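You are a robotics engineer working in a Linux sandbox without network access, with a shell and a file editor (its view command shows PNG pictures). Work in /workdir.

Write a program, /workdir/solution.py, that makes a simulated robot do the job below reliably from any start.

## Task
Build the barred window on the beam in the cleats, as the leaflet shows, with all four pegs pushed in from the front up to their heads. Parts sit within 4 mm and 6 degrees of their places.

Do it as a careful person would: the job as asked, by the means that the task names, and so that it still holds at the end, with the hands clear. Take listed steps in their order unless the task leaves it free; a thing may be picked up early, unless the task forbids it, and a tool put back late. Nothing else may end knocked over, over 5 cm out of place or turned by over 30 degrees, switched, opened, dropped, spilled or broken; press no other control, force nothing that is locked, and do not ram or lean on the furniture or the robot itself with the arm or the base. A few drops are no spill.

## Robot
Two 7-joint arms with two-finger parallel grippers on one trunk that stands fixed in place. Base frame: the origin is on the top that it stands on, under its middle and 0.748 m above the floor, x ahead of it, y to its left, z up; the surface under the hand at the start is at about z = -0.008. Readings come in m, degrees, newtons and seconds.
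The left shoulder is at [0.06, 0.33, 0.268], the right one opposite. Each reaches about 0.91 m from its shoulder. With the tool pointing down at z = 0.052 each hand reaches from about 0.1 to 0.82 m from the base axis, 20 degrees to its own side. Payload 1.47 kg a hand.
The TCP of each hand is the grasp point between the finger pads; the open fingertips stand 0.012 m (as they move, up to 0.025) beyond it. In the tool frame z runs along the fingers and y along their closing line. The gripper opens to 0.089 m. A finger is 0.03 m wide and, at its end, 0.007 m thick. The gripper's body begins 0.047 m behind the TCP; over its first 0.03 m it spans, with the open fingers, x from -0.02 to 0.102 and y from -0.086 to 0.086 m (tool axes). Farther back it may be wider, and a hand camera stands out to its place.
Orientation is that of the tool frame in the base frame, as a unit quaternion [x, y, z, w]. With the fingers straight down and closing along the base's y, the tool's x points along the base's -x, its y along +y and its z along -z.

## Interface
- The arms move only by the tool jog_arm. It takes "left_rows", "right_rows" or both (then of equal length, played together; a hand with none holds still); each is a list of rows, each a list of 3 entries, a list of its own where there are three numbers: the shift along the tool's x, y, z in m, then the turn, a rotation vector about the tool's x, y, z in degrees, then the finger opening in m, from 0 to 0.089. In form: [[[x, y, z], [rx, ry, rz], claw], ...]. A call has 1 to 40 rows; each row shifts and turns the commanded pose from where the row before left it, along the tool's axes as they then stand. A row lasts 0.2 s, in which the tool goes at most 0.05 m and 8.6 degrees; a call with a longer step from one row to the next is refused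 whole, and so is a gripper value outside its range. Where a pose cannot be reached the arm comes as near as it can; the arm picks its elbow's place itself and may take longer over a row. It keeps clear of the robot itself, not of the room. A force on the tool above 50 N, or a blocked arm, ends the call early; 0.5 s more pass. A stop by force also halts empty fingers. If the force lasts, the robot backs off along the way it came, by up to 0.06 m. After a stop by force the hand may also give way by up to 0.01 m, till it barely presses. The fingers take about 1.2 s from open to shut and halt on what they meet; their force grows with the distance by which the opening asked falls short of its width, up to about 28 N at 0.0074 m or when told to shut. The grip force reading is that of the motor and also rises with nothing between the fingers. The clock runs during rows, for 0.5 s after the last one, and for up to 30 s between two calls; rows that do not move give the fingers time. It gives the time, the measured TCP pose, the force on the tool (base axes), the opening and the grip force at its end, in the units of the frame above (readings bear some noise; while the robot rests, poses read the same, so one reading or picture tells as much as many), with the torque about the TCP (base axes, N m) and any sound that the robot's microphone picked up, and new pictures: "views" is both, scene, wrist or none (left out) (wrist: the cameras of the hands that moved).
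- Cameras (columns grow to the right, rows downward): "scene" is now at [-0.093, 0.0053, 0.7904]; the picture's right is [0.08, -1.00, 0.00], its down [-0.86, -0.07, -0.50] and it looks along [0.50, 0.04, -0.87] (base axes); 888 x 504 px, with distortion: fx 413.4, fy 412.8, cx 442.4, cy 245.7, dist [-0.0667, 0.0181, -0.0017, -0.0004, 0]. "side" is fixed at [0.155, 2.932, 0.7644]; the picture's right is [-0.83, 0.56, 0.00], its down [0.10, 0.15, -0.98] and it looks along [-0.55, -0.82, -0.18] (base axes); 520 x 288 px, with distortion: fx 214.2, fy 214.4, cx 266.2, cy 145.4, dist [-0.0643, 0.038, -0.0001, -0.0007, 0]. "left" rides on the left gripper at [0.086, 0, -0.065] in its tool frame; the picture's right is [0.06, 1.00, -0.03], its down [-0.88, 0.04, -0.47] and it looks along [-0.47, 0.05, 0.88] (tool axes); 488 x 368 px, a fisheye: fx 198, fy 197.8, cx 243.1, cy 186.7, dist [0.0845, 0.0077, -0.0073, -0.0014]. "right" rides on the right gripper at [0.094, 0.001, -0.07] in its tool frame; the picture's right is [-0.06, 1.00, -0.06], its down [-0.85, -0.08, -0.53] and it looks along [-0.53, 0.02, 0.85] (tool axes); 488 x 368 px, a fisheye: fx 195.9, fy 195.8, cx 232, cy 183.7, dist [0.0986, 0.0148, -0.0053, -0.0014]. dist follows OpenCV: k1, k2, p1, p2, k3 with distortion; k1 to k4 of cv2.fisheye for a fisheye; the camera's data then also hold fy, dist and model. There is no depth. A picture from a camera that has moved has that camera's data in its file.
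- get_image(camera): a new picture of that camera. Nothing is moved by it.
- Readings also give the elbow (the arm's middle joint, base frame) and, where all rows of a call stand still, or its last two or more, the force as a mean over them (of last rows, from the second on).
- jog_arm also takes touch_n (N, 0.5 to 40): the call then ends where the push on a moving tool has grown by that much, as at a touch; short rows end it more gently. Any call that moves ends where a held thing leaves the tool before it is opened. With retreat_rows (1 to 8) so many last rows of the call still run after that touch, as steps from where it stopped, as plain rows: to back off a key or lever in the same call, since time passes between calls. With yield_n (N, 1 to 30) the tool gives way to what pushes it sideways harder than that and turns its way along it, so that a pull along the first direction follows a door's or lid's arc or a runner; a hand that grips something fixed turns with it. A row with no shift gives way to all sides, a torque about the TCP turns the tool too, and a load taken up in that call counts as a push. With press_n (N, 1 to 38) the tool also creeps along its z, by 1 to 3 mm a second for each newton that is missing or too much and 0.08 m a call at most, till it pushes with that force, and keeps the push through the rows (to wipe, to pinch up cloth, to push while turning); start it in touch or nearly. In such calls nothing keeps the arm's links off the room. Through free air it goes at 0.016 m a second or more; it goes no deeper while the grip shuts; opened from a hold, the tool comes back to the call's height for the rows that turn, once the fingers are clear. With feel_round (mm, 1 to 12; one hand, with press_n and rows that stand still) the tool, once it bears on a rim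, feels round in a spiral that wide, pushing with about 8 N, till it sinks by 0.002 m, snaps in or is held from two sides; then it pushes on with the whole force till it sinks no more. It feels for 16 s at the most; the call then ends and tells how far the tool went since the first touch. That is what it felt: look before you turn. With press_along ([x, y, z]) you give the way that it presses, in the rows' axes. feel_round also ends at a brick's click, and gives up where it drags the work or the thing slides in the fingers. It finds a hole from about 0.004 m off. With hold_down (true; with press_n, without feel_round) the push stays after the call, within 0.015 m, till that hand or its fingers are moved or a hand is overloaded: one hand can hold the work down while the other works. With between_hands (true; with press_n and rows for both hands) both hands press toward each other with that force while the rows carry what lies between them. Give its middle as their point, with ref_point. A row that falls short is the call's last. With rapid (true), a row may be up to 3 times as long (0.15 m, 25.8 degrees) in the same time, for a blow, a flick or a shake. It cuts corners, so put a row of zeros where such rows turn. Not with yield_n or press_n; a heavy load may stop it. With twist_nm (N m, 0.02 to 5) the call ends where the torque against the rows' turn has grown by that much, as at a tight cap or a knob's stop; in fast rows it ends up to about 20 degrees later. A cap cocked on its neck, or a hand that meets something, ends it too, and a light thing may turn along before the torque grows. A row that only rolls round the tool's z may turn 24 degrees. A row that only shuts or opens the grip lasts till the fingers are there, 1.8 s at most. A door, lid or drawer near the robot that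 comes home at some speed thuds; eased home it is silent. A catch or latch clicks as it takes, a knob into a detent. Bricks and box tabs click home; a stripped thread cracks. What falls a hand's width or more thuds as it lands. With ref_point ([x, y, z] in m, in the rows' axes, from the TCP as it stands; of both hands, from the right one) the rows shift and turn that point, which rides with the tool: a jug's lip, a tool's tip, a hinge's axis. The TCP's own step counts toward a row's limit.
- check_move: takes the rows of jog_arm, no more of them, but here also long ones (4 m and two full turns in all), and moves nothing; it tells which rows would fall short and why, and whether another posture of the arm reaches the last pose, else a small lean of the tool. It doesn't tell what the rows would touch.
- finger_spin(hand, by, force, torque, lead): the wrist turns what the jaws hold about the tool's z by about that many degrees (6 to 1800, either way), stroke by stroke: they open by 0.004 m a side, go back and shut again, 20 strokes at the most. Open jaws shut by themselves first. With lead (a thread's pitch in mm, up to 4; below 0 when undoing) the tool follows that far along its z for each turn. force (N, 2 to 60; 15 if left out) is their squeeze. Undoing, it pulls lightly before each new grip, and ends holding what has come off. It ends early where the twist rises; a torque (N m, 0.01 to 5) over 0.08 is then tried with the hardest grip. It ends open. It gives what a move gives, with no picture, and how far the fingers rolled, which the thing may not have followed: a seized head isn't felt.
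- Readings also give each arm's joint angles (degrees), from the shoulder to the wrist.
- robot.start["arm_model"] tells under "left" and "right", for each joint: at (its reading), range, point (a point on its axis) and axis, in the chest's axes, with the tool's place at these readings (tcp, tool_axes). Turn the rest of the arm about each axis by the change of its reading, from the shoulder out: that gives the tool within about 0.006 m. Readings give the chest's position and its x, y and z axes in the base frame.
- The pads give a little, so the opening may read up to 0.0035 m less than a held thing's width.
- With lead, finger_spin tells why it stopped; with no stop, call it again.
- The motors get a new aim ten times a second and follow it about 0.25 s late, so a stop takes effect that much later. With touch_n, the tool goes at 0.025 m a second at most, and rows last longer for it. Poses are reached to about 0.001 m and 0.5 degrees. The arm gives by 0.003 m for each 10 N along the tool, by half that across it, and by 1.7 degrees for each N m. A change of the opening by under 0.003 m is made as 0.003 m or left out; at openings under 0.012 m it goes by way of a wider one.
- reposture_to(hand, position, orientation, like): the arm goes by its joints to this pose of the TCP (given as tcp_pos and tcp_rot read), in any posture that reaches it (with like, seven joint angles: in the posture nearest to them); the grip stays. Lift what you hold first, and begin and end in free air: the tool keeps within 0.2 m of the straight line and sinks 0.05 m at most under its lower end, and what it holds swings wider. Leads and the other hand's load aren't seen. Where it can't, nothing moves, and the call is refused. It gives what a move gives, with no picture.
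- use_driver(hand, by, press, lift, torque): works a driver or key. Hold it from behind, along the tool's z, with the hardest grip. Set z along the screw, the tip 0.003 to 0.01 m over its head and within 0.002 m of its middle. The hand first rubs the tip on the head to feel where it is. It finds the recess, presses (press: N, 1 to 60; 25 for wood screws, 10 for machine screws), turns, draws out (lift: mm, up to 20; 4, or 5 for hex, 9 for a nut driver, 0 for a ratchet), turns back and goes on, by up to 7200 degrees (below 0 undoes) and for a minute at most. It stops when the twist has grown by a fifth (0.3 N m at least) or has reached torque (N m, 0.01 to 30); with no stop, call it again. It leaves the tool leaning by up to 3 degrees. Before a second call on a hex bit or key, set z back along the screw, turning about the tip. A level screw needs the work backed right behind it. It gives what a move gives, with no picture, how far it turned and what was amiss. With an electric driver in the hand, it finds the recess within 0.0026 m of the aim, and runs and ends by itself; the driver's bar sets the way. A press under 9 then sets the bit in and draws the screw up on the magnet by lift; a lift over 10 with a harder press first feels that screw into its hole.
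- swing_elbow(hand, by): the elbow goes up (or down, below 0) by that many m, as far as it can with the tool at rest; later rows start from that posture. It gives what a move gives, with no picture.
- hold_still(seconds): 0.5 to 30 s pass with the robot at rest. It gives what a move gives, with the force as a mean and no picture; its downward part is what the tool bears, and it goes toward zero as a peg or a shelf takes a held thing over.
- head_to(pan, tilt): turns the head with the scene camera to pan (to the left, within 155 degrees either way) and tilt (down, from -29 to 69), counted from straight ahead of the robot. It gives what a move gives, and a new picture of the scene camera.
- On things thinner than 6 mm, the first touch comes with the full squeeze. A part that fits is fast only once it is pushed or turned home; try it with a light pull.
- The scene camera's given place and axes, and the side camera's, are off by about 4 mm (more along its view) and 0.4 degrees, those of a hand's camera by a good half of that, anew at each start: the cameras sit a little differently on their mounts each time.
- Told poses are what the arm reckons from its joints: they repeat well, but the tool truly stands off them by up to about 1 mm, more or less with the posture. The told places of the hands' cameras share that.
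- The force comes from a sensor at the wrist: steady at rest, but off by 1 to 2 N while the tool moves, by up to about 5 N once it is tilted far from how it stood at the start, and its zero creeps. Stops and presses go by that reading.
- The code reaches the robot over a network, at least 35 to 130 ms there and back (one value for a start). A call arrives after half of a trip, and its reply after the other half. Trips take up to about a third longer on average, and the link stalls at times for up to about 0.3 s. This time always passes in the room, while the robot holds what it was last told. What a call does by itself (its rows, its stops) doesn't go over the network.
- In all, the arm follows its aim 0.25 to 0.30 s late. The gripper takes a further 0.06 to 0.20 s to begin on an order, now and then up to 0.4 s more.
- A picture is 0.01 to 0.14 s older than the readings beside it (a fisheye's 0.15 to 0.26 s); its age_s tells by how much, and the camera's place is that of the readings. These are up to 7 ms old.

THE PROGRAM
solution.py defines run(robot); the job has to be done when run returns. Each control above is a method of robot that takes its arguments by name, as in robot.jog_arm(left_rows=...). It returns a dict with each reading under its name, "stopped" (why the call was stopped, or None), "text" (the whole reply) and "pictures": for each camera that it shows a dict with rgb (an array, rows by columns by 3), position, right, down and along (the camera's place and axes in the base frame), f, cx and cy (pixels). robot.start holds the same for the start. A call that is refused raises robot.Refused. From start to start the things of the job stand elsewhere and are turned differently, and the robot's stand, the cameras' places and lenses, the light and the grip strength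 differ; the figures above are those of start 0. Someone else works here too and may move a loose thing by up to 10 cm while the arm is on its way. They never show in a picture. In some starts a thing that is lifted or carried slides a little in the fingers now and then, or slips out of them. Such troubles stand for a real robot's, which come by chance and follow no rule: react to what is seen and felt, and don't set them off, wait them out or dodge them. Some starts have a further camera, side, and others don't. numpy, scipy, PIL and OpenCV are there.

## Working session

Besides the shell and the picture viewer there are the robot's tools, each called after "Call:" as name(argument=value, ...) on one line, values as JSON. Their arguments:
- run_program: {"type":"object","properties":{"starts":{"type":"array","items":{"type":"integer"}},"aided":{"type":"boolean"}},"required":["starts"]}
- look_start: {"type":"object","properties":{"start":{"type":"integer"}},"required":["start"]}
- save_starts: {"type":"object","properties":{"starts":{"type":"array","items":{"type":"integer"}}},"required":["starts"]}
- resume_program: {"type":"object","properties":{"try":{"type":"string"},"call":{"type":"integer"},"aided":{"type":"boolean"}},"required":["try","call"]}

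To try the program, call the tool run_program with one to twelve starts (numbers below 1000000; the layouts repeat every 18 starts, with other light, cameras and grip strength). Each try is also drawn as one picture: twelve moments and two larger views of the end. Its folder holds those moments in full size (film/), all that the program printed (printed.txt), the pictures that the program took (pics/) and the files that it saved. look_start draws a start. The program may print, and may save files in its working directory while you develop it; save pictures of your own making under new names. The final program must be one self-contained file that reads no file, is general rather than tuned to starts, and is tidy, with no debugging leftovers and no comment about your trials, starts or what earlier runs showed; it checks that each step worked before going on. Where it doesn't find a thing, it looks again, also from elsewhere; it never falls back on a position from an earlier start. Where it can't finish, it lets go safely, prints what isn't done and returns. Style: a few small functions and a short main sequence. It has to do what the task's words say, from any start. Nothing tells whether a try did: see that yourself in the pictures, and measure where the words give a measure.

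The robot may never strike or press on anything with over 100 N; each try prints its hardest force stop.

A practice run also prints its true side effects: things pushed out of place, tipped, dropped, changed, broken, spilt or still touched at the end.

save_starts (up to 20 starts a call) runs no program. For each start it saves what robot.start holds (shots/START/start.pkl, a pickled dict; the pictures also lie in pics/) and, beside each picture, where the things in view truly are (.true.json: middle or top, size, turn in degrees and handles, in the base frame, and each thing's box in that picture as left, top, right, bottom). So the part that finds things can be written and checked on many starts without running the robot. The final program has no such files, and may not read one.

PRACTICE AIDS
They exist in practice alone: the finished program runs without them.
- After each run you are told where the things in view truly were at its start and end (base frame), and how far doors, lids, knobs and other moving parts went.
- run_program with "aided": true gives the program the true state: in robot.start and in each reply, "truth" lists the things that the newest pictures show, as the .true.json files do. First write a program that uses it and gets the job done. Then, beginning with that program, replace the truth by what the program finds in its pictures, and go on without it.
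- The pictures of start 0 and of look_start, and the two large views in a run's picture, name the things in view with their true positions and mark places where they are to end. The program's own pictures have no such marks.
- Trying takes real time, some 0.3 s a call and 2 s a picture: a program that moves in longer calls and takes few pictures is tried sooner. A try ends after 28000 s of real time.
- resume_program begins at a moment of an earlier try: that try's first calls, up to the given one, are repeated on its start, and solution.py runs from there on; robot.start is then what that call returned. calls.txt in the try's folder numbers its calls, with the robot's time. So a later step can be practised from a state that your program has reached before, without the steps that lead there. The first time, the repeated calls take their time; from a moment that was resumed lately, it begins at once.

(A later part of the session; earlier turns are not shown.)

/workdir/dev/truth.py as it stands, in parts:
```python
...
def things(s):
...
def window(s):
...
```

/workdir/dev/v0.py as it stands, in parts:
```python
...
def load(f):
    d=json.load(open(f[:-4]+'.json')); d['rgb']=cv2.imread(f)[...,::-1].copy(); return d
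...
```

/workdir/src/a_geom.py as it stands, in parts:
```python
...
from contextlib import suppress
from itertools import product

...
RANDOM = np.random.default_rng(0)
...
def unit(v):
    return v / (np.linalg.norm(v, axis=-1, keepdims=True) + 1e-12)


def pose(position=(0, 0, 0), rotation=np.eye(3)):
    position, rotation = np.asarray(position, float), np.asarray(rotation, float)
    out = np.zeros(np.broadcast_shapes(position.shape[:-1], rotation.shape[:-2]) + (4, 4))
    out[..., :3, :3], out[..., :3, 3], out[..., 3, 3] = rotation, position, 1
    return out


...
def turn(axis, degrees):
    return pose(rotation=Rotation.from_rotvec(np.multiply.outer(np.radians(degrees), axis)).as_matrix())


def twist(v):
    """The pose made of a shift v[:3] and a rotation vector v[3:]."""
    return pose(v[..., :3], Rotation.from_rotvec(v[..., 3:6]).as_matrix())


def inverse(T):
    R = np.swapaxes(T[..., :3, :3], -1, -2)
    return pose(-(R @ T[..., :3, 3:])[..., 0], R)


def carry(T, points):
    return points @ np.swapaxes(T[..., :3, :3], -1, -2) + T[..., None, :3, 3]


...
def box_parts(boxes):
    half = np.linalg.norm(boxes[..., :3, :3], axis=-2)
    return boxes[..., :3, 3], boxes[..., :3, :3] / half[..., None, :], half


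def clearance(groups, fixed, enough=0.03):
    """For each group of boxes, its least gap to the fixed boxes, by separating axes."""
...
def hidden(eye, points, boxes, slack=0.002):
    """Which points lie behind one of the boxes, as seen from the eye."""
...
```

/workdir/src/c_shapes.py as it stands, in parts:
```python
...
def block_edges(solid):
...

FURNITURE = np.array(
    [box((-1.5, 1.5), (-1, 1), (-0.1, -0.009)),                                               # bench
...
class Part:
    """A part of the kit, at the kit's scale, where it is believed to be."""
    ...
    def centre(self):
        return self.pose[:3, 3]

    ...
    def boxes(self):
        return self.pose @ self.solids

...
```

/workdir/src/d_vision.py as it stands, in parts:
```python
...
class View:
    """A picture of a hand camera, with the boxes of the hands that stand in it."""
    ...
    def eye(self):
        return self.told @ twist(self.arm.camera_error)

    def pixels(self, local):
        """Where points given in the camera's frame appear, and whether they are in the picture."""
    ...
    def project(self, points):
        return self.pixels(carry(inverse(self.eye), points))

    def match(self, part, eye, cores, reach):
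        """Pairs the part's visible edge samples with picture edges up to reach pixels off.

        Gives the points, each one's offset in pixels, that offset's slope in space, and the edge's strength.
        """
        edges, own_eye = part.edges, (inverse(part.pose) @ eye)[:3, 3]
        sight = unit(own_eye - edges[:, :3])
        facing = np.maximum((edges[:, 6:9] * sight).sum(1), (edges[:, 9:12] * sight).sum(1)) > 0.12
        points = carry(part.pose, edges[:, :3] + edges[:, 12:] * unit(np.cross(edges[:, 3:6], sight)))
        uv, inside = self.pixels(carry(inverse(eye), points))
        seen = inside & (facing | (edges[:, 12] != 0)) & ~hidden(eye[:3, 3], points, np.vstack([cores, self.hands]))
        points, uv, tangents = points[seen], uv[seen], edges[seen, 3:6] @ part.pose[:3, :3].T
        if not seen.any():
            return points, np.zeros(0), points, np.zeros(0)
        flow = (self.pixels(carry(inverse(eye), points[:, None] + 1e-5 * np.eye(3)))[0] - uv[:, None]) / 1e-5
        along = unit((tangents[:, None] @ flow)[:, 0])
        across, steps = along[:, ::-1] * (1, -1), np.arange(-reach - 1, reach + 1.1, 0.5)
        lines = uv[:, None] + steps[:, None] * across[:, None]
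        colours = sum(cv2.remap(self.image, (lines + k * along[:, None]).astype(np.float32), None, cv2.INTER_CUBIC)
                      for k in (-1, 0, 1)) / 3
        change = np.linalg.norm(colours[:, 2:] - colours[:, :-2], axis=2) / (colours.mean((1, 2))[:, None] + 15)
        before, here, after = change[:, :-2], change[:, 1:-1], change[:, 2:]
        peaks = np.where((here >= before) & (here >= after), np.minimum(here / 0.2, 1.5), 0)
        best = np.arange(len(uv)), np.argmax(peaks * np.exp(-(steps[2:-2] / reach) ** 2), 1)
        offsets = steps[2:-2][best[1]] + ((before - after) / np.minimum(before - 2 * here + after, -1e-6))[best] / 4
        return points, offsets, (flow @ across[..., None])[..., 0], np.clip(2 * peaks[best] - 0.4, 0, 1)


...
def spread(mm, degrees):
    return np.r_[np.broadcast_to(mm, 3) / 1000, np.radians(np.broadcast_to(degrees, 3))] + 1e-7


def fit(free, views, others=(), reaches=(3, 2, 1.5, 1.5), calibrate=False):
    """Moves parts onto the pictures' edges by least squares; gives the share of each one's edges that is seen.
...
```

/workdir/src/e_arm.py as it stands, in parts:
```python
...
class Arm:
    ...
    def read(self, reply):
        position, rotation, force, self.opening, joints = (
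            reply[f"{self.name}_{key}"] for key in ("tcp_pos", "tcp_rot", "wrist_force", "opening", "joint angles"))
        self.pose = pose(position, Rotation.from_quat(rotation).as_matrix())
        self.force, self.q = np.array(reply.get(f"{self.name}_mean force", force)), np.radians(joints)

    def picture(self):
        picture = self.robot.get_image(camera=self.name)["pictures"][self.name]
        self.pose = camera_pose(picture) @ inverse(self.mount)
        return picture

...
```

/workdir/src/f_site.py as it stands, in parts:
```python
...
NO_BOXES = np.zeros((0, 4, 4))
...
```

View /workdir/tmp/m.png

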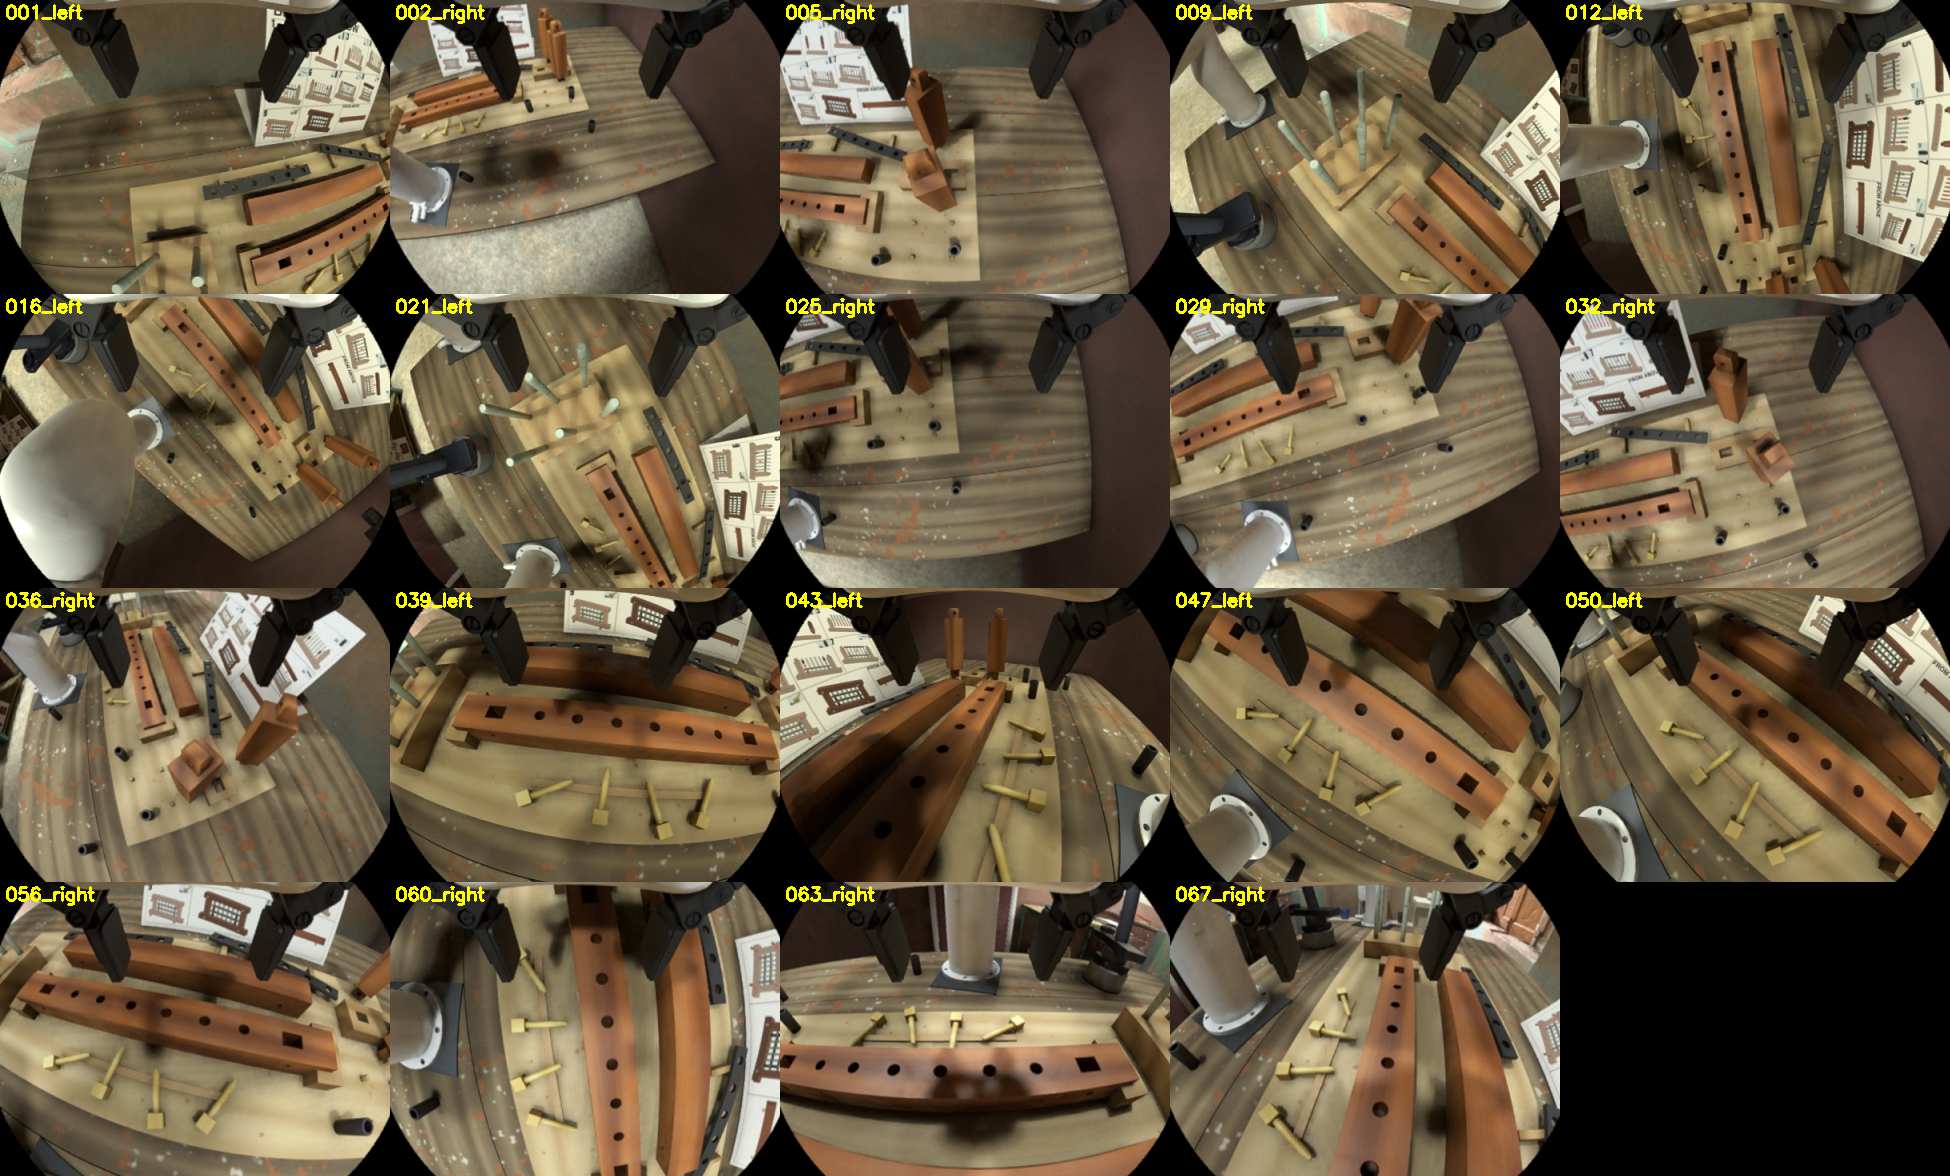

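Call:
run_program(starts=[20,3,23,6,26,14,33,17])

```text
start 20: the program ran to its end; ended at 91 s after 57 calls; force stops 0; side effects: none; picture: runs/010_start20/film.png
truly, at the start (base frame, m): teak window post middle [0.631, -0.383, 0.017], turned -165.0 degrees; teak window post middle [0.368, -0.624, 0.015], turned 102.0 degrees; grey window bar middle [0.213, 0.168, 0.094], turned 120.0 degrees; grey window bar middle [0.271, 0.183, 0.094], turned -12.0 degrees; grey window bar middle [0.329, 0.198, 0.094], turned -158.0 degrees; grey window bar middle [0.229, 0.105, 0.094], turned -68.0 degrees; grey window bar middle [0.287, 0.12, 0.094], turned -99.0 degrees; grey window bar middle [0.346, 0.135, 0.094], turned 156.0 degrees; black bar collar middle [0.236, -0.386, 0.014], turned -61.0 degrees; black bar collar middle [0.369, -0.395, 0.022], turned -76.0 degrees; black tie strap middle [0.476, 0.012, 0.018], turned -84.0 degrees; black bar collar middle [0.409, -0.548, 0.022], turned -127.0 degrees; black bar collar middle [0.459, -0.512, 0.022], turned 158.0 degrees; black tie strap middle [0.541, -0.26, 0.018], turned 105.0 degrees; teak top beam middle [0.442, -0.131, 0.02], turned 103.0 degrees; bamboo peg middle [0.272, -0.091, 0.009], turned -88.0 degrees
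truly, at the end (base frame, m): teak window post middle [0.631, -0.383, 0.017], turned -165.0 degrees; teak window post middle [0.368, -0.624, 0.015], turned 102.0 degrees; grey window bar middle [0.213, 0.168, 0.094], turned 120.0 degrees; grey window bar middle [0.271, 0.183, 0.094], turned -12.0 degrees; grey window bar middle [0.329, 0.198, 0.094], turned -158.0 degrees; grey window bar middle [0.229, 0.105, 0.094], turned -68.0 degrees; grey window bar middle [0.287, 0.12, 0.094], turned -99.0 degrees; grey window bar middle [0.346, 0.135, 0.094], turned 156.0 degrees; black bar collar middle [0.236, -0.386, 0.014], turned -61.0 degrees; black bar collar middle [0.369, -0.395, 0.022], turned -76.0 degrees; black tie strap middle [0.476, 0.012, 0.018], turned -84.0 degrees; black bar collar middle [0.409, -0.548, 0.022], turned -127.0 degrees; black bar collar middle [0.459, -0.512, 0.022], turned 158.0 degrees; black tie strap middle [0.541, -0.26, 0.018], turned 105.0 degrees; teak top beam middle [0.442, -0.131, 0.02], turned 103.0 degrees; bamboo peg middle [0.272, -0.091, 0.009], turned -88.0 degrees
calls 57 robot 91s real 63s cpu 4s

start 3: the program ran to its end; ended at 97 s after 58 calls; force stops 0; side effects: none; picture: runs/010_start3/film.png
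truly, at the start (base frame, m): teak window post middle [0.499, -0.454, 0.017], turned 106.0 degrees; teak window post middle [0.487, -0.278, 0.059], turned -80.0 degrees; grey window bar middle [0.189, 0.416, 0.104], turned -82.0 degrees; grey window bar middle [0.25, 0.429, 0.104], turned 103.0 degrees; grey window bar middle [0.311, 0.441, 0.104], turned 136.0 degrees; grey window bar middle [0.202, 0.351, 0.104], turned -72.0 degrees; grey window bar middle [0.263, 0.363, 0.104], turned -174.0 degrees; grey window bar middle [0.324, 0.375, 0.104], turned 15.0 degrees; black bar collar middle [0.292, -0.083, 0.03], turned 152.0 degrees; black bar collar middle [0.198, -0.088, 0.021], turned -15.0 degrees; black tie strap middle [0.451, 0.247, 0.025], turned -80.0 degrees; black bar collar middle [0.297, -0.282, 0.03], turned 165.0 degrees; black bar collar middle [0.319, -0.341, 0.03], turned -179.0 degrees; black tie strap middle [0.505, -0.048, 0.025], turned -79.0 degrees; teak top beam middle [0.411, 0.089, 0.028], turned 100.0 degrees; bamboo peg middle [0.22, 0.135, 0.015], turned -172.0 degrees
truly, at the end (base frame, m): teak window post middle [0.499, -0.454, 0.017], turned 106.0 degrees; teak window post middle [0.487, -0.278, 0.059], turned -80.0 degrees; grey window bar middle [0.189, 0.416, 0.104], turned -82.0 degrees; grey window bar middle [0.25, 0.429, 0.104], turned 103.0 degrees; grey window bar middle [0.311, 0.441, 0.104], turned 136.0 degrees; grey window bar middle [0.202, 0.351, 0.104], turned -72.0 degrees; grey window bar middle [0.263, 0.363, 0.104], turned -174.0 degrees; grey window bar middle [0.324, 0.375, 0.104], turned 15.0 degrees; black bar collar middle [0.292, -0.083, 0.03], turned 152.0 degrees; black bar collar middle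 [0.198, -0.088, 0.021], turned -15.0 degrees; black tie strap middle [0.451, 0.247, 0.025], turned -80.0 degrees; black bar collar middle [0.297, -0.282, 0.03], turned 165.0 degrees; black bar collar middle [0.319, -0.341, 0.03], turned -179.0 degrees; black tie strap middle [0.505, -0.048, 0.025], turned -79.0 degrees; teak top beam middle [0.411, 0.089, 0.028], turned 100.0 degrees; bamboo peg middle [0.22, 0.135, 0.015], turned -172.0 degrees
calls 58 robot 96s real 70s cpu 4s

start 23: the program ran to its end; ended at 81 s after 61 calls; force stops 0; side effects: none; picture: runs/010_start23/film.png
truly, at the start (base frame, m): teak window post middle [0.621, -0.362, 0.02], turned -165.0 degrees; teak window post middle [0.615, -0.597, 0.02], turned 125.0 degrees; grey window bar middle [0.201, 0.18, 0.1], turned -86.0 degrees; grey window bar middle [0.261, 0.195, 0.1], turned 142.0 degrees; grey window bar middle [0.321, 0.211, 0.1], turned -160.0 degrees; grey window bar middle [0.217, 0.115, 0.1], turned 6.0 degrees; grey window bar middle [0.277, 0.131, 0.1], turned 177.0 degrees; grey window bar middle [0.337, 0.146, 0.1], turned 178.0 degrees; black bar collar middle [0.243, -0.316, 0.005], turned -75.0 degrees; black bar collar middle [0.413, -0.472, 0.026], turned -81.0 degrees; black tie strap middle [0.468, 0.028, 0.021], turned 110.0 degrees; black bar collar middle [0.359, -0.564, 0.026], turned -9.0 degrees; black bar collar middle [0.174, -0.553, 0.017], turned -104.0 degrees; black tie strap middle [0.544, -0.258, 0.021], turned 96.0 degrees; teak top beam middle [0.439, -0.138, 0.024], turned 105.0 degrees; bamboo peg middle [0.256, -0.109, 0.012], turned -128.0 degrees
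truly, at the end (base frame, m): teak window post middle [0.621, -0.362, 0.02], turned -165.0 degrees; teak window post middle [0.615, -0.597, 0.02], turned 125.0 degrees; grey window bar middle [0.201, 0.18, 0.1], turned -86.0 degrees; grey window bar middle [0.261, 0.195, 0.1], turned 142.0 degrees; grey window bar middle [0.321, 0.211, 0.1], turned -160.0 degrees; grey window bar middle [0.217, 0.115, 0.1], turned 6.0 degrees; grey window bar middle [0.277, 0.131, 0.1], turned 177.0 degrees; grey window bar middle [0.337, 0.146, 0.1], turned 178.0 degrees; black bar collar middle [0.243, -0.316, 0.005], turned -75.0 degrees; black bar collar middle [0.413, -0.472, 0.026], turned -81.0 degrees; black tie strap middle [0.468, 0.028, 0.021], turned 110.0 degrees; black bar collar middle [0.359, -0.564, 0.026], turned -9.0 degrees; black tie strap middle [0.544, -0.258, 0.021], turned 96.0 degrees; teak top beam middle [0.439, -0.138, 0.024], turned 105.0 degrees; bamboo peg middle [0.256, -0.109, 0.012], turned -128.0 degrees; bamboo peg middle [0.281, -0.15, 0.012], turned -68.0 degrees
calls 61 robot 80s real 61s cpu 5s

start 6: the program ran to its end; ended at 84 s after 57 calls; force stops 0; side effects: none; picture: runs/010_start6/film.png
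truly, at the start (base frame, m): teak window post middle [0.168, -0.124, 0.102], turned 113.0 degrees; teak window post middle [0.24, -0.256, 0.017], turned -105.0 degrees; grey window bar middle [0.474, 0.46, 0.097], turned 109.0 degrees; grey window bar middle [0.527, 0.425, 0.097], turned 98.0 degrees; grey window bar middle [0.58, 0.39, 0.097], turned 114.0 degrees; grey window bar middle [0.437, 0.403, 0.097], turned -46.0 degrees; grey window bar middle [0.49, 0.368, 0.097], turned -70.0 degrees; grey window bar middle [0.543, 0.333, 0.097], turned -26.0 degrees; black bar collar middle [0.148, 0.048, 0.021], turned 160.0 degrees; black bar collar middle [0.102, -0.039, 0.021], turned 98.0 degrees; black tie strap middle [0.54, 0.146, 0.016], turned -108.0 degrees; black bar collar middle [0.066, -0.136, 0.021], turned -89.0 degrees; black bar collar middle [0.022, -0.164, 0.021], turned 34.0 degrees; black tie strap middle [0.377, -0.103, 0.016], turned 58.0 degrees; teak top beam middle [0.398, 0.062, 0.019], turned 57.0 degrees; bamboo peg middle [0.312, 0.224, 0.007], turned -121.0 degrees
truly, at the end (base frame, m): teak window post middle [0.168, -0.124, 0.102], turned 113.0 degrees; teak window post middle [0.24, -0.256, 0.017], turned -105.0 degrees; grey window bar middle [0.474, 0.46, 0.097], turned 109.0 degrees; grey window bar middle [0.527, 0.425, 0.097], turned 98.0 degrees; grey window bar middle [0.58, 0.39, 0.097], turned 114.0 degrees; grey window bar middle [0.437, 0.403, 0.097], turned -46.0 degrees; grey window bar middle [0.49, 0.368, 0.097], turned -70.0 degrees; grey window bar middle [0.543, 0.333, 0.097], turned -26.0 degrees; black bar collar middle [0.148, 0.048, 0.021], turned 160.0 degrees; black bar collar middle [0.102, -0.039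, 0.021], turned 98.0 degrees; black tie strap middle [0.54, 0.146, 0.016], turned -108.0 degrees; black bar collar middle [0.066, -0.136, 0.021], turned -89.0 degrees; black bar collar middle [0.022, -0.164, 0.021], turned 34.0 degrees; black tie strap middle [0.377, -0.103, 0.016], turned 58.0 degrees; teak top beam middle [0.398, 0.062, 0.019], turned 57.0 degrees; bamboo peg middle [0.312, 0.224, 0.007], turned -121.0 degrees
park there is no place for the hand
park there is no place for the hand
calls 57 robot 84s real 65s cpu 6s

start 26: the program ran to its end; ended at 85 s after 64 calls; force stops 0; side effects: none; picture: runs/010_start26/film.png
truly, at the start (base frame, m): teak window post middle [0.373, -0.156, 0.062], turned 99.0 degrees; teak window post middle [0.354, -0.213, 0.111], turned 18.0 degrees; grey window bar middle [0.279, 0.592, 0.107], turned 37.0 degrees; grey window bar middle [0.343, 0.591, 0.107], turned -171.0 degrees; grey window bar middle [0.407, 0.589, 0.107], turned 10.0 degrees; grey window bar middle [0.277, 0.523, 0.107], turned 69.0 degrees; grey window bar middle [0.341, 0.522, 0.107], turned -157.0 degrees; grey window bar middle [0.405, 0.52, 0.107], turned 67.0 degrees; black bar collar middle [0.065, 0.099, 0.021], turned 64.0 degrees; black bar collar middle [0.227, -0.001, 0.03], turned 89.0 degrees; black tie strap middle [0.503, 0.357, 0.025], turned -82.0 degrees; black bar collar middle [0.244, -0.127, 0.03], turned -129.0 degrees; black bar collar middle [0.21, -0.197, 0.03], turned -80.0 degrees; black tie strap middle [0.495, 0.056, 0.025], turned 95.0 degrees; teak top beam middle [0.431, 0.216, 0.028], turned 88.0 degrees; bamboo peg middle [0.254, 0.307, 0.016], turned -72.0 degrees
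truly, at the end (base frame, m): teak window post middle [0.373, -0.156, 0.062], turned 99.0 degrees; teak window post middle [0.354, -0.213, 0.111], turned 18.0 degrees; grey window bar middle [0.279, 0.592, 0.107], turned 37.0 degrees; grey window bar middle [0.343, 0.591, 0.107], turned -171.0 degrees; grey window bar middle [0.407, 0.589, 0.107], turned 10.0 degrees; grey window bar middle [0.277, 0.523, 0.107], turned 69.0 degrees; grey window bar middle [0.341, 0.522, 0.107], turned -157.0 degrees; grey window bar middle [0.405, 0.52, 0.107], turned 67.0 degrees; black bar collar middle [0.065, 0.099, 0.021], turned 64.0 degrees; black bar collar middle [0.227, -0.001, 0.03], turned 89.0 degrees; black tie strap middle [0.503, 0.357, 0.025], turned -82.0 degrees; black bar collar middle [0.244, -0.127, 0.03], turned -129.0 degrees; black bar collar middle [0.21, -0.197, 0.03], turned -80.0 degrees; black tie strap middle [0.495, 0.056, 0.025], turned 95.0 degrees; teak top beam middle [0.431, 0.216, 0.028], turned 88.0 degrees; bamboo peg middle [0.254, 0.307, 0.016], turned -72.0 degrees
calls 64 robot 85s real 66s cpu 5s

start 14: the program ran to its end; ended at 96 s after 59 calls; force stops 0; side effects: none; picture: runs/010_start14/film.png
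truly, at the start (base frame, m): teak window post middle [0.329, -0.147, 0.051], turned 82.0 degrees; teak window post middle [0.425, -0.252, 0.049], turned 125.0 degrees; grey window bar middle [0.185, 0.448, 0.093], turned 128.0 degrees; grey window bar middle [0.245, 0.456, 0.093], turned -55.0 degrees; grey window bar middle [0.304, 0.463, 0.093], turned -1.0 degrees; grey window bar middle [0.193, 0.383, 0.093], turned 40.0 degrees; grey window bar middle [0.253, 0.391, 0.093], turned -75.0 degrees; grey window bar middle [0.313, 0.399, 0.093], turned -89.0 degrees; black bar collar middle [0.27, -0.159, 0.02], turned -172.0 degrees; black bar collar middle [0.176, -0.081, 0.012], turned 103.0 degrees; black tie strap middle [0.422, 0.268, 0.016], turned -85.0 degrees; black bar collar middle [0.238, -0.349, 0.012], turned -109.0 degrees; black bar collar middle [0.343, -0.292, 0.02], turned 79.0 degrees; black tie strap middle [0.462, -0.027, 0.016], turned 84.0 degrees; teak top beam middle [0.383, 0.103, 0.018], turned 96.0 degrees; bamboo peg middle [0.209, 0.179, 0.007], turned -113.0 degrees
truly, at the end (base frame, m): teak window post middle [0.329, -0.147, 0.051], turned 82.0 degrees; teak window post middle [0.425, -0.252, 0.049], turned 125.0 degrees; grey window bar middle [0.185, 0.448, 0.093], turned 128.0 degrees; grey window bar middle [0.245, 0.456, 0.093], turned -55.0 degrees; grey window bar middle [0.304, 0.463, 0.093], turned -1.0 degrees; grey window bar middle [0.193, 0.383, 0.093], turned 40.0 degrees; grey window bar middle [0.253, 0.391, 0.093], turned -75.0 degrees; grey window bar middle [0.313, 0.399, 0.093], turned -89.0 degrees; black bar collar middle [0.27, -0.159, 0.02], turned -172.0 degrees; black bar collar middle [0.176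, -0.081, 0.012], turned 103.0 degrees; black tie strap middle [0.422, 0.268, 0.016], turned -85.0 degrees; black bar collar middle [0.238, -0.349, 0.012], turned -109.0 degrees; black bar collar middle [0.343, -0.292, 0.02], turned 79.0 degrees; black tie strap middle [0.462, -0.027, 0.016], turned 84.0 degrees; teak top beam middle [0.383, 0.103, 0.018], turned 96.0 degrees; bamboo peg middle [0.209, 0.179, 0.007], turned -113.0 degrees
calls 59 robot 96s real 69s cpu 5s

start 33: the program ran to its end; ended at 104 s after 58 calls; force stops 0; side effects: none; picture: runs/010_start33/film.png
truly, at the start (base frame, m): teak window post middle [0.407, -0.192, 0.099], turned 80.0 degrees; teak window post middle [0.294, -0.484, 0.009], turned -109.0 degrees; grey window bar middle [0.346, 0.414, 0.095], turned 10.0 degrees; grey window bar middle [0.406, 0.404, 0.095], turned 56.0 degrees; grey window bar middle [0.467, 0.394, 0.095], turned 158.0 degrees; grey window bar middle [0.335, 0.349, 0.095], turned 148.0 degrees; grey window bar middle [0.395, 0.339, 0.095], turned -8.0 degrees; grey window bar middle [0.456, 0.328, 0.095], turned -105.0 degrees; black bar collar middle [0.233, -0.181, 0.021], turned -80.0 degrees; black bar collar middle [0.142, -0.105, 0.013], turned 15.0 degrees; black tie strap middle [0.519, 0.162, 0.016], turned 86.0 degrees; black bar collar middle [0.187, -0.368, 0.013], turned -171.0 degrees; black bar collar middle [0.249, -0.396, 0.001], turned 169.0 degrees; black tie strap middle [0.477, -0.13, 0.016], turned 79.0 degrees; teak top beam middle [0.427, 0.038, 0.019], turned 85.0 degrees; bamboo peg middle [0.289, 0.144, 0.008], turned -119.0 degrees
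truly, at the end (base frame, m): teak window post middle [0.407, -0.192, 0.099], turned 80.0 degrees; teak window post middle [0.294, -0.484, 0.009], turned -109.0 degrees; grey window bar middle [0.346, 0.414, 0.095], turned 10.0 degrees; grey window bar middle [0.406, 0.404, 0.095], turned 56.0 degrees; grey window bar middle [0.467, 0.394, 0.095], turned 158.0 degrees; grey window bar middle [0.335, 0.349, 0.095], turned 148.0 degrees; grey window bar middle [0.395, 0.339, 0.095], turned -8.0 degrees; grey window bar middle [0.456, 0.328, 0.095], turned -105.0 degrees; black tie strap middle [0.519, 0.162, 0.016], turned 86.0 degrees; black tie strap middle [0.477, -0.13, 0.016], turned 79.0 degrees; teak top beam middle [0.427, 0.038, 0.019], turned 85.0 degrees; bamboo peg middle [0.289, 0.144, 0.008], turned -119.0 degrees; bamboo peg middle [0.279, 0.084, 0.008], turned -104.0 degrees; bamboo peg middle [0.275, 0.038, 0.008], turned -141.0 degrees; bamboo peg middle [0.262, -0.018, 0.008], turned -112.0 degrees; teak bottom beam middle [0.345, 0.046, 0.019], turned -100.0 degrees
calls 58 robot 104s real 74s cpu 5s

start 17: the program ran to its end; ended at 91 s after 64 calls; force stops 0; side effects: none; picture: runs/010_start17/film.png
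truly, at the start (base frame, m): teak window post middle [0.412, -0.175, 0.024], turned 81.0 degrees; teak window post middle [0.273, -0.295, 0.022], turned -19.0 degrees; grey window bar middle [0.29, 0.606, 0.1], turned -106.0 degrees; grey window bar middle [0.351, 0.601, 0.1], turned 83.0 degrees; grey window bar middle [0.411, 0.597, 0.1], turned -96.0 degrees; grey window bar middle [0.285, 0.541, 0.1], turned -84.0 degrees; grey window bar middle [0.346, 0.536, 0.1], turned 50.0 degrees; grey window bar middle [0.406, 0.531, 0.1], turned 66.0 degrees; black bar collar middle [0.121, 0.069, 0.019], turned 102.0 degrees; black tie strap middle [0.492, 0.375, 0.023], turned -74.0 degrees; black bar collar middle [0.148, -0.13, 0.019], turned -34.0 degrees; black bar collar middle [0.266, -0.129, 0.028], turned -78.0 degrees; black tie strap middle [0.465, 0.09, 0.023], turned 82.0 degrees; teak top beam middle [0.4, 0.24, 0.026], turned 90.0 degrees; bamboo peg middle [0.26, 0.329, 0.015], turned -126.0 degrees; bamboo peg middle [0.257, 0.284, 0.015], turned -71.0 degrees
truly, at the end (base frame, m): teak window post middle [0.412, -0.175, 0.024], turned 81.0 degrees; teak window post middle [0.273, -0.295, 0.022], turned -19.0 degrees; grey window bar middle [0.29, 0.606, 0.1], turned -106.0 degrees; grey window bar middle [0.351, 0.601, 0.1], turned 83.0 degrees; grey window bar middle [0.411, 0.597, 0.1], turned -96.0 degrees; grey window bar middle [0.285, 0.541, 0.1], turned -84.0 degrees; grey window bar middle [0.346, 0.536, 0.1], turned 50.0 degrees; grey window bar middle [0.406, 0.531, 0.1], turned 66.0 degrees; black bar collar middle [0.058, 0.227, 0.019], turned -43.0 degrees; black tie strap middle [0.492, 0.375, 0.023], turned -74.0 degrees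; black tie strap middle [0.465, 0.09, 0.023], turned 82.0 degrees; teak top beam middle [0.4, 0.24, 0.026], turned 90.0 degrees; bamboo peg middle [0.26, 0.329, 0.015], turned -126.0 degrees; bamboo peg middle [0.257, 0.284, 0.015], turned -71.0 degrees; bamboo peg middle [0.246, 0.233, 0.015], turned -113.0 degrees; bamboo peg middle [0.247, 0.169, 0.015], turned -134.0 degrees
calls 64 robot 91s real 68s cpu 5s
```

```bash
cd /workdir; head -12 runs/009_start16/calls.txt; grep -h -E "check|REFUSED|stopped|reach" runs/010*/log.txt | cut -c1-400 | head -20
```

```text
1 0.1 s get_image
2 0.3 s get_image
3 0.8 s check_move
4 4.5 s jog_arm
5 4.6 s get_image
6 5.0 s check_move
7 8.0 s jog_arm
8 8.2 s get_image
9 8.5 s check_move
10 11.4 s jog_arm
11 11.5 s get_image
12 11.8 s check_move
```

```bash
cd /workdir && python - <<'EOF'
s=open('src/d_vision.py').read()
s=s.replace('''    def match(self, part, eye, cores, reach):''','''    @cached_property
    def edge_maps(self):
        """How well an edge of each of eight directions stands out near each pixel: coarse, then fine."""
        dx, dy = (cv2.Sobel(self.image, -1, k, 1 - k, ksize=1) for k in (1, 0))
        light = cv2.blur(self.image.mean(2), (7, 7)) + 15
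        xx, xy, yy = (dx * dx).sum(2), (dx * dy).sum(2), (dy * dy).sum(2)
        strength, doubled = np.clip(np.sqrt(xx + yy) / light / 0.3 - 0.25, 0, 1), np.arctan2(-2 * xy, yy - xx)
        maps = np.dstack([strength * np.clip(2 * np.cos(doubled - k * np.pi / 4) - 0.8, 0, 1) for k in range(8)])
        near = [cv2.GaussianBlur(cv2.dilate(maps, np.ones((3, 3))), (0, 0), 2), cv2.GaussianBlur(maps, (0, 0), 0.7)]
        return np.array([100 * (level - cv2.blur(level, (25, 25))) for level in near]).astype(np.int8)

    def scores(self, edges, poses, level):
        """How well the edge samples lie on the picture's edges, for many poses."""
        local, edges = (inverse(self.eye) @ poses).astype(np.float32), edges.astype(np.float32)
        points = carry(local, edges[:, :3])
        tangents, sight = edges[:, 3:6] @ local[:, :3, :3].transpose(0, 2, 1), -unit(points)
        own_sight = sight @ local[:, :3, :3]
        facing = np.maximum(*(np.einsum("nmk,mk->nm", own_sight, edges[:, k:k + 3]) for k in (6, 9))) > 0.12
        if edges[:, 12].any():
            points, facing = points + edges[:, 12:] * unit(np.cross(tangents, sight)), facing | (edges[:, 12] != 0)
        uv, inside = self.pixels(points)
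        run, seen = self.pixels(points + 0.001 * tangents)[0] - uv, inside & facing
        direction = np.rint(np.arctan2(run[..., 1], run[..., 0]) * 8 / np.pi).astype(int) % 8
        u, v = np.moveaxis(np.rint(uv * seen[..., None]).astype(int), -1, 0)
        return (self.edge_maps[level, v, u, direction] * seen).sum(1) / (facing.sum(1) + 3) / 100

    def sees(self, points, screens):
        return self.project(points)[1] & ~hidden(self.eye[:3, 3], points, np.vstack([self.hands, screens]), 0.01)

    def match(self, part, eye, cores, reach):''')
s+='''

def resting_poses(part, frame, region, supports, count):
    """Random poses in which a part might stand, lie or lean in a region (x and y spans) of the frame."""
    (x0, x1), (y0, y1) = region
    spots = carry(frame, RANDOM.uniform((x0, y0, 0), (x1, y1, 0), (count, 3)))
    rests = np.array(RESTS[part.kind])[RANDOM.integers(len(RESTS[part.kind]), size=count)]
    tilts = RANDOM.uniform(-25, 25, count) * (RANDOM.random(count) < 0.3)
    turned = turn(Z, RANDOM.uniform(0, 360, count)) @ turn(Y, tilts) @ rests
    centres, axes, halves = box_parts(turned[:, None] @ part.solids)
    foot = (centres[..., 2] - (np.abs(axes[..., 2, :]) * halves).sum(-1)).min(1)
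    over = np.abs(carry(np.linalg.inv(supports), spots)[..., :2]).max(-1) < 1
    ground = np.where(over, (supports[:, 2, 3] + supports[:, 2, 2])[:, None], -1).max(0)
    spots[:, 2] = np.where(tilts == 0, ground, np.minimum(ground, spots[:, 2])) - foot
    return pose(spots) @ turned


def search(part, poses, views, screens, keep=12):
    """Breeds the guessed poses of a part toward those that the views support; gives the best distinct ones."""
    edges, size = part.edges, np.linalg.norm(box_parts(part.solids)[2].sum(0))
    for survivors, children, noise, level, samples_used in ((1500, 1, 0, 0, 24), (400, 8, 0.005, 0, 40),
                                                            (100, 16, 0.003, 0, 60), (30, 30, 0.002, 1, 100),
                                                            (keep, 60, 0.001, 1, 200)):
        steps = RANDOM.normal(0, noise, (len(poses), children, 6)) * (1, 1, 0.4, 0.4 / size, 0.4 / size, 1 / size)
        steps[:, 0] = 0
        centres = poses[:, :3, 3]
        brood = pose(centres)[:, None] @ twist(steps) @ (pose(-centres) @ poses)[:, None]
        chosen = RANDOM.permutation(edges)[:samples_used]
        weights = np.array([view.sees(centres, screens) * np.minimum(
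            1, (0.35 / np.linalg.norm(centres - view.eye[:3, 3], axis=1)) ** 2) for view in views])
        weights *= np.argsort(np.argsort(-weights, 0), 0) < 3 + 3 * level
        totals = np.zeros(brood.shape[:2])
        for view, weight in zip(views, weights):
            used = weight > 0
            scores = view.scores(chosen, brood[used].reshape(-1, 4, 4), level)
            totals[used] += weight[used, None] * scores.reshape(-1, children)
        order = np.argsort(-totals.max(1) / (weights.sum(0) + 0.5))
        poses = brood[order, totals.argmax(1)[order]]
        cells = np.floor(poses[:, :3, 3] / (0.01 + 0.01 * level))
        poses = poses[np.sort(np.unique(cells, axis=0, return_index=True)[1])[:survivors]]
    return [Part(part.kind, at, part.scale) for at in poses]
'''
open('src/d_vision.py','w').write(s)
s=open('src/c_shapes.py').read()
s=s.replace('''FURNITURE = ''','''UPRIGHT, LYING = np.eye(4), turn(Y, 90)
RESTS = {"post": [UPRIGHT, LYING, LYING @ turn(Z, 90)], "bar": [UPRIGHT, LYING], "collar": [UPRIGHT, LYING, LYING],
         "strap": [UPRIGHT], "top beam": [UPRIGHT], "peg": [turn(Z, 90)]}

FURNITURE = ''')
open('src/c_shapes.py','w').write(s)
s=open('src/a_geom.py').read()
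s=s.replace('from itertools','from functools import cached_property\nfrom itertools')
open('src/a_geom.py','w').write(s)
EOF
cat > dev/lib.py <<'EOF'
import glob,pickle,time,types,sys,os
exec(compile(''.join(open(f).read() for f in sorted(glob.glob('/workdir/src/*.py'))),'SRC','exec'))
sys.path.insert(0,'/workdir/dev')
import truth as TR
np.set_printoptions(precision=4,suppress=True,linewidth=200)
def mkviews(dumps,arms=None):
    arms=arms or {n:types.SimpleNamespace(name=n,camera_error=np.zeros(6)) for n in ('left','right')}
    return [View(d['picture'],arms[d['arm']],d['hands']) for d in dumps],arms
def load_survey(d):
    D=pickle.load(open(d+'/survey.pkl','rb')); far,arms=mkviews(D['views']); close,_=mkviews(D['close'],arms)
    beam=Part('beam',*D['beam'])
    fit([(beam,beam.pose,spread(8,(0,0,2)))],far,reaches=(5,4,3,2),calibrate=True)
    sup=fit([(beam,beam.pose,spread(8,(0,0,2)))],far+close,reaches=(6,4,3,2,1.5,1.5),calibrate=True)
    return far,close,arms,beam,sup[0]
COL={'beam':(0,255,0),'top beam':(0,255,255),'post':(255,255,0),'bar':(0,0,255),'collar':(255,0,255),'strap':(255,128,0),'peg':(0,0,255)}
def overlay(v,parts,k=2,boxes=(),gamma=0.8,label=''):
    im=cv2.resize((255*(v.picture['rgb'][...,::-1]/255.)**gamma).astype(np.uint8),None,fx=k,fy=k,interpolation=cv2.INTER_CUBIC)
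    cores=np.vstack([p.cores() for p in parts]) if parts else NO_BOXES
    for p in parts:
        pts=v.match(p,v.eye,cores,1.5)[0]
        for u in v.project(pts)[0]: cv2.circle(im,tuple(np.rint(((u+0.5)*k-0.5)*8).astype(int)),8,COL[p.kind],-1,cv2.LINE_AA,3)
    for b in boxes:
        e=block_edges(np.eye(4))[:,:3]; uv,ins=v.project(carry(b,e))
        for u in uv[ins]: im[int((u[1]+.5)*k),int((u[0]+.5)*k)]=(255,255,255)
    im=cv2.rotate(im,cv2.ROTATE_180); cv2.putText(im,'%s %s %s'%(v.picture.get('n',''),v.arm.name,label),(5,18),0,0.6,(0,255,255),2); return im
def sheet(ims,cols,out='/workdir/tmp/m.png'):
    ims=list(ims)
    while len(ims)%cols: ims.append(ims[0]*0)
    cv2.imwrite(out,np.vstack([np.hstack(ims[i:i+cols]) for i in range(0,len(ims),cols)]))
EOF
cat > tmp/ts.py <<'EOF'
exec(open('/workdir/dev/lib.py').read())
kinds=sys.argv[1].split(',')
REG={'post':((0.2,0.65),(-0.2,0.3)),'collar':((0,0.55),(-0.33,0.08)),'strap':((-0.22,0.22),(0.13,0.2)),'top beam':((-0.05,0.05),(0.06,0.13)),'peg':((-0.16,0.16),(-0.13,-0.04)),'bar':((-0.42,-0.28),(-0.1,0.1))}
N={'post':2,'collar':4,'strap':2,'top beam':1,'peg':4,'bar':6}
for d in sorted(glob.glob('/workdir/runs/0*/survey.pkl')):
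    d=os.path.dirname(d); s=int(d.split('start')[1])
    if len(sys.argv)>2 and str(s) not in sys.argv[2:]: continue
    far,close,arms,beam,sup=load_survey(d); W,sc,a=TR.window(s); T=TR.things(s)
    print(s,'sup %.2f'%sup,'dW',((beam.pose-W)[:3,3]*1000).round(1),'scale %.4f %.4f'%(beam.scale,sc),*[(A.camera_error*[1e3,1e3,1e3,57,57,57]).round(1) for A in arms.values()])
    frame=beam.pose@np.diag([beam.scale]*3+[1]); furn=frame@FURNITURE; sup_=furn[[0]+list(range(4,len(furn)))]
    for kind in kinds:
        t=time.time(); p=Part(kind,np.eye(4),beam.scale); views=far+close
        c=search(p,resting_poses(p,frame,REG[kind],sup_,30000),views,beam.boxes()); t1=time.time()
        res=[]
        for q in c:
            vs=sorted([v for v in views if v.sees(q.centre[None],beam.boxes())[0]],key=lambda v:np.linalg.norm(v.eye[:3,3]-q.centre))[:6]
            res.append((fit([(q,q.pose,spread(4,5))],vs,[beam])[0] if vs else 0,q))
        res.sort(key=lambda r:-r[0]); out=[]
        for f,q in res:
            if all(clearance(q.cores()[None],o.cores())[0]>-0.001 for _,o in out): out.append((f,q))
        C=np.array([t_['centre'] for t_ in T[kind.split()[-1]]])
        print('    ',kind,'%.1f+%.1fs'%(t1-t,time.time()-t1),' '.join(('| ' if i==N[kind] else '')+'%.2f(%.0f)'%(f,1000*np.linalg.norm(C-(q.centre+(0.024*q.scale*q.pose[:3,1] if kind=='peg' else 0)),axis=1).min()) for i,(f,q) in enumerate(out[:N[kind]+2])))
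EOF
python tmp/ts.py "post,collar,peg,strap,top beam,bar" 1 16 14
```

```text
1 sup 0.89 dW [0.2 0.7 0.1] scale 0.9618 0.9610 [ 0.1 -0.4 -3.1 -0.2  0.1  0.1] [ 1.7  2.2 -3.3 -0.3  0.1  0. ]Traceback (most recent call last):
  File "/workdir/tmp/ts.py", line 13, in <module>
    c=search(p,resting_poses(p,frame,REG[kind],sup_,30000),views,beam.boxes()); t1=time.time()
  File "SRC", line 539, in search
  File "SRC", line 50, in twist
  File "scipy/spatial/transform/_rotation.pyx", line 1280, in scipy.spatial.transform._rotation.Rotation.from_rotvec
ValueError: Expected `rot_vec` to have shape (3,) or (N, 3), got (30000, 1, 3)
```

```bash
cd /workdir && python - <<'EOF'
s=open('src/a_geom.py').read()
s=s.replace('''    return pose(v[..., :3], Rotation.from_rotvec(v[..., 3:6]).as_matrix())''','''    return pose(v[..., :3], Rotation.from_rotvec(v[..., 3:].reshape(-1, 3)).as_matrix().reshape(*v.shape[:-1], 3, 3))''')
open('src/a_geom.py','w').write(s)
EOF
python tmp/ts.py "post,collar,peg,strap,top beam,bar" 1 16 14
```

```text
1 sup 0.89 dW [0.2 0.7 0.1] scale 0.9618 0.9610 [ 0.1 -0.4 -3.1 -0.2  0.1  0.1] [ 1.7  2.2 -3.3 -0.3  0.1  0. ]
     post 5.1+0.6s 0.77(1) 0.33(332) | 0.28(102) 0.20(154)
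     collar 4.1+0.3s 0.81(2) 0.76(2) 0.76(1) 0.72(1) | 0.49(112) 0.48(100)
     peg 4.0+0.3s 0.73(125) 0.72(1) 0.69(190) 0.60(65) | 0.39(81) 0.35(127)
     strap 4.2+0.7s 0.79(1) 0.64(1) | 0.40(79)
     top beam 4.1+0.7s 0.91(1)
     bar 4.2+0.2s 0.69(1) 0.64(3) 0.64(0) 0.60(1) 0.54(34) 0.45(37) | 0.43(93) 0.38(34)
16 sup 0.88 dW [-0.3  0.7  0.9] scale 0.9759 0.9756 [2.7 1.3 0.  0.  0.1 0.1] [ 0.7 -1.4 -0.6 -0.2  0.3  0.2]
     post 4.8+0.6s 0.76(2) 0.75(1) | 0.31(150) 0.29(259)
     collar 4.2+0.3s 0.74(1) 0.69(1) 0.65(2) 0.62(3) | 0.46(66) 0.40(58)
     peg 4.0+0.4s 0.72(1) 0.64(63) 0.62(187) 0.59(122) | 0.29(77) 0.28(53)
     strap 4.1+0.7s 0.59(5) 0.48(41) | 0.29(54)
     top beam 3.9+0.7s 0.90(0)
     bar 4.1+0.2s 0.66(1) 0.65(1) 0.61(33) 0.61(0) 0.57(1)
14 sup 0.83 dW [-0.5  1.2  0.3] scale 0.9267 0.9293 [-1.3 -1.9 -1.1 -0.   0.1 -0.4] [ 2.6  0.5 -2.4  0.1  0.2  0. ]
     post 4.8+0.7s 0.68(1) 0.27(159) | 0.27(156) 0.20(269)
     collar 4.1+0.3s 0.63(2) 0.61(1) 0.51(1) 0.44(163) | 0.39(1) 0.38(129)
     peg 4.1+0.4s 0.69(170) 0.69(1) 0.64(65) 0.63(120) | 0.47(113) 0.38(56)
     strap 4.1+0.6s 0.68(1) 0.41(39) | 0.34(120) 0.30(23)
     top beam 3.9+0.6s 0.83(0)
     bar 4.1+0.3s 0.61(0) 0.60(6) 0.59(37) 0.52(30) 0.49(91) 0.48(4) | 0.45(17) 0.39(4)
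```

```bash
cd /workdir && cat > tmp/t.py <<'EOF'
exec(open('/workdir/dev/lib.py').read())
ims=[]
for d in ('runs/010_start14','runs/009_start1'):
    far,close,arms,beam,sup=load_survey(d); frame=beam.pose@np.diag([beam.scale]*3+[1])
    for v in (far[2],far[7],far[9]): ims.append(overlay(v,[beam],1.3,np.vstack([v.hands,frame@FURNITURE[3:]])))
    for v in (far[2],far[7],far[9]):
        e=np.clip(v.edge_maps[1].max(2).astype(int)*3,0,255).astype(np.uint8); ims.append(cv2.rotate(cv2.resize(cv2.cvtColor(e,cv2.COLOR_GRAY2BGR),None,fx=1.3,fy=1.3),cv2.ROTATE_180))
sheet(ims,3)
EOF
python tmp/t.py
```

```text
(no output)
```

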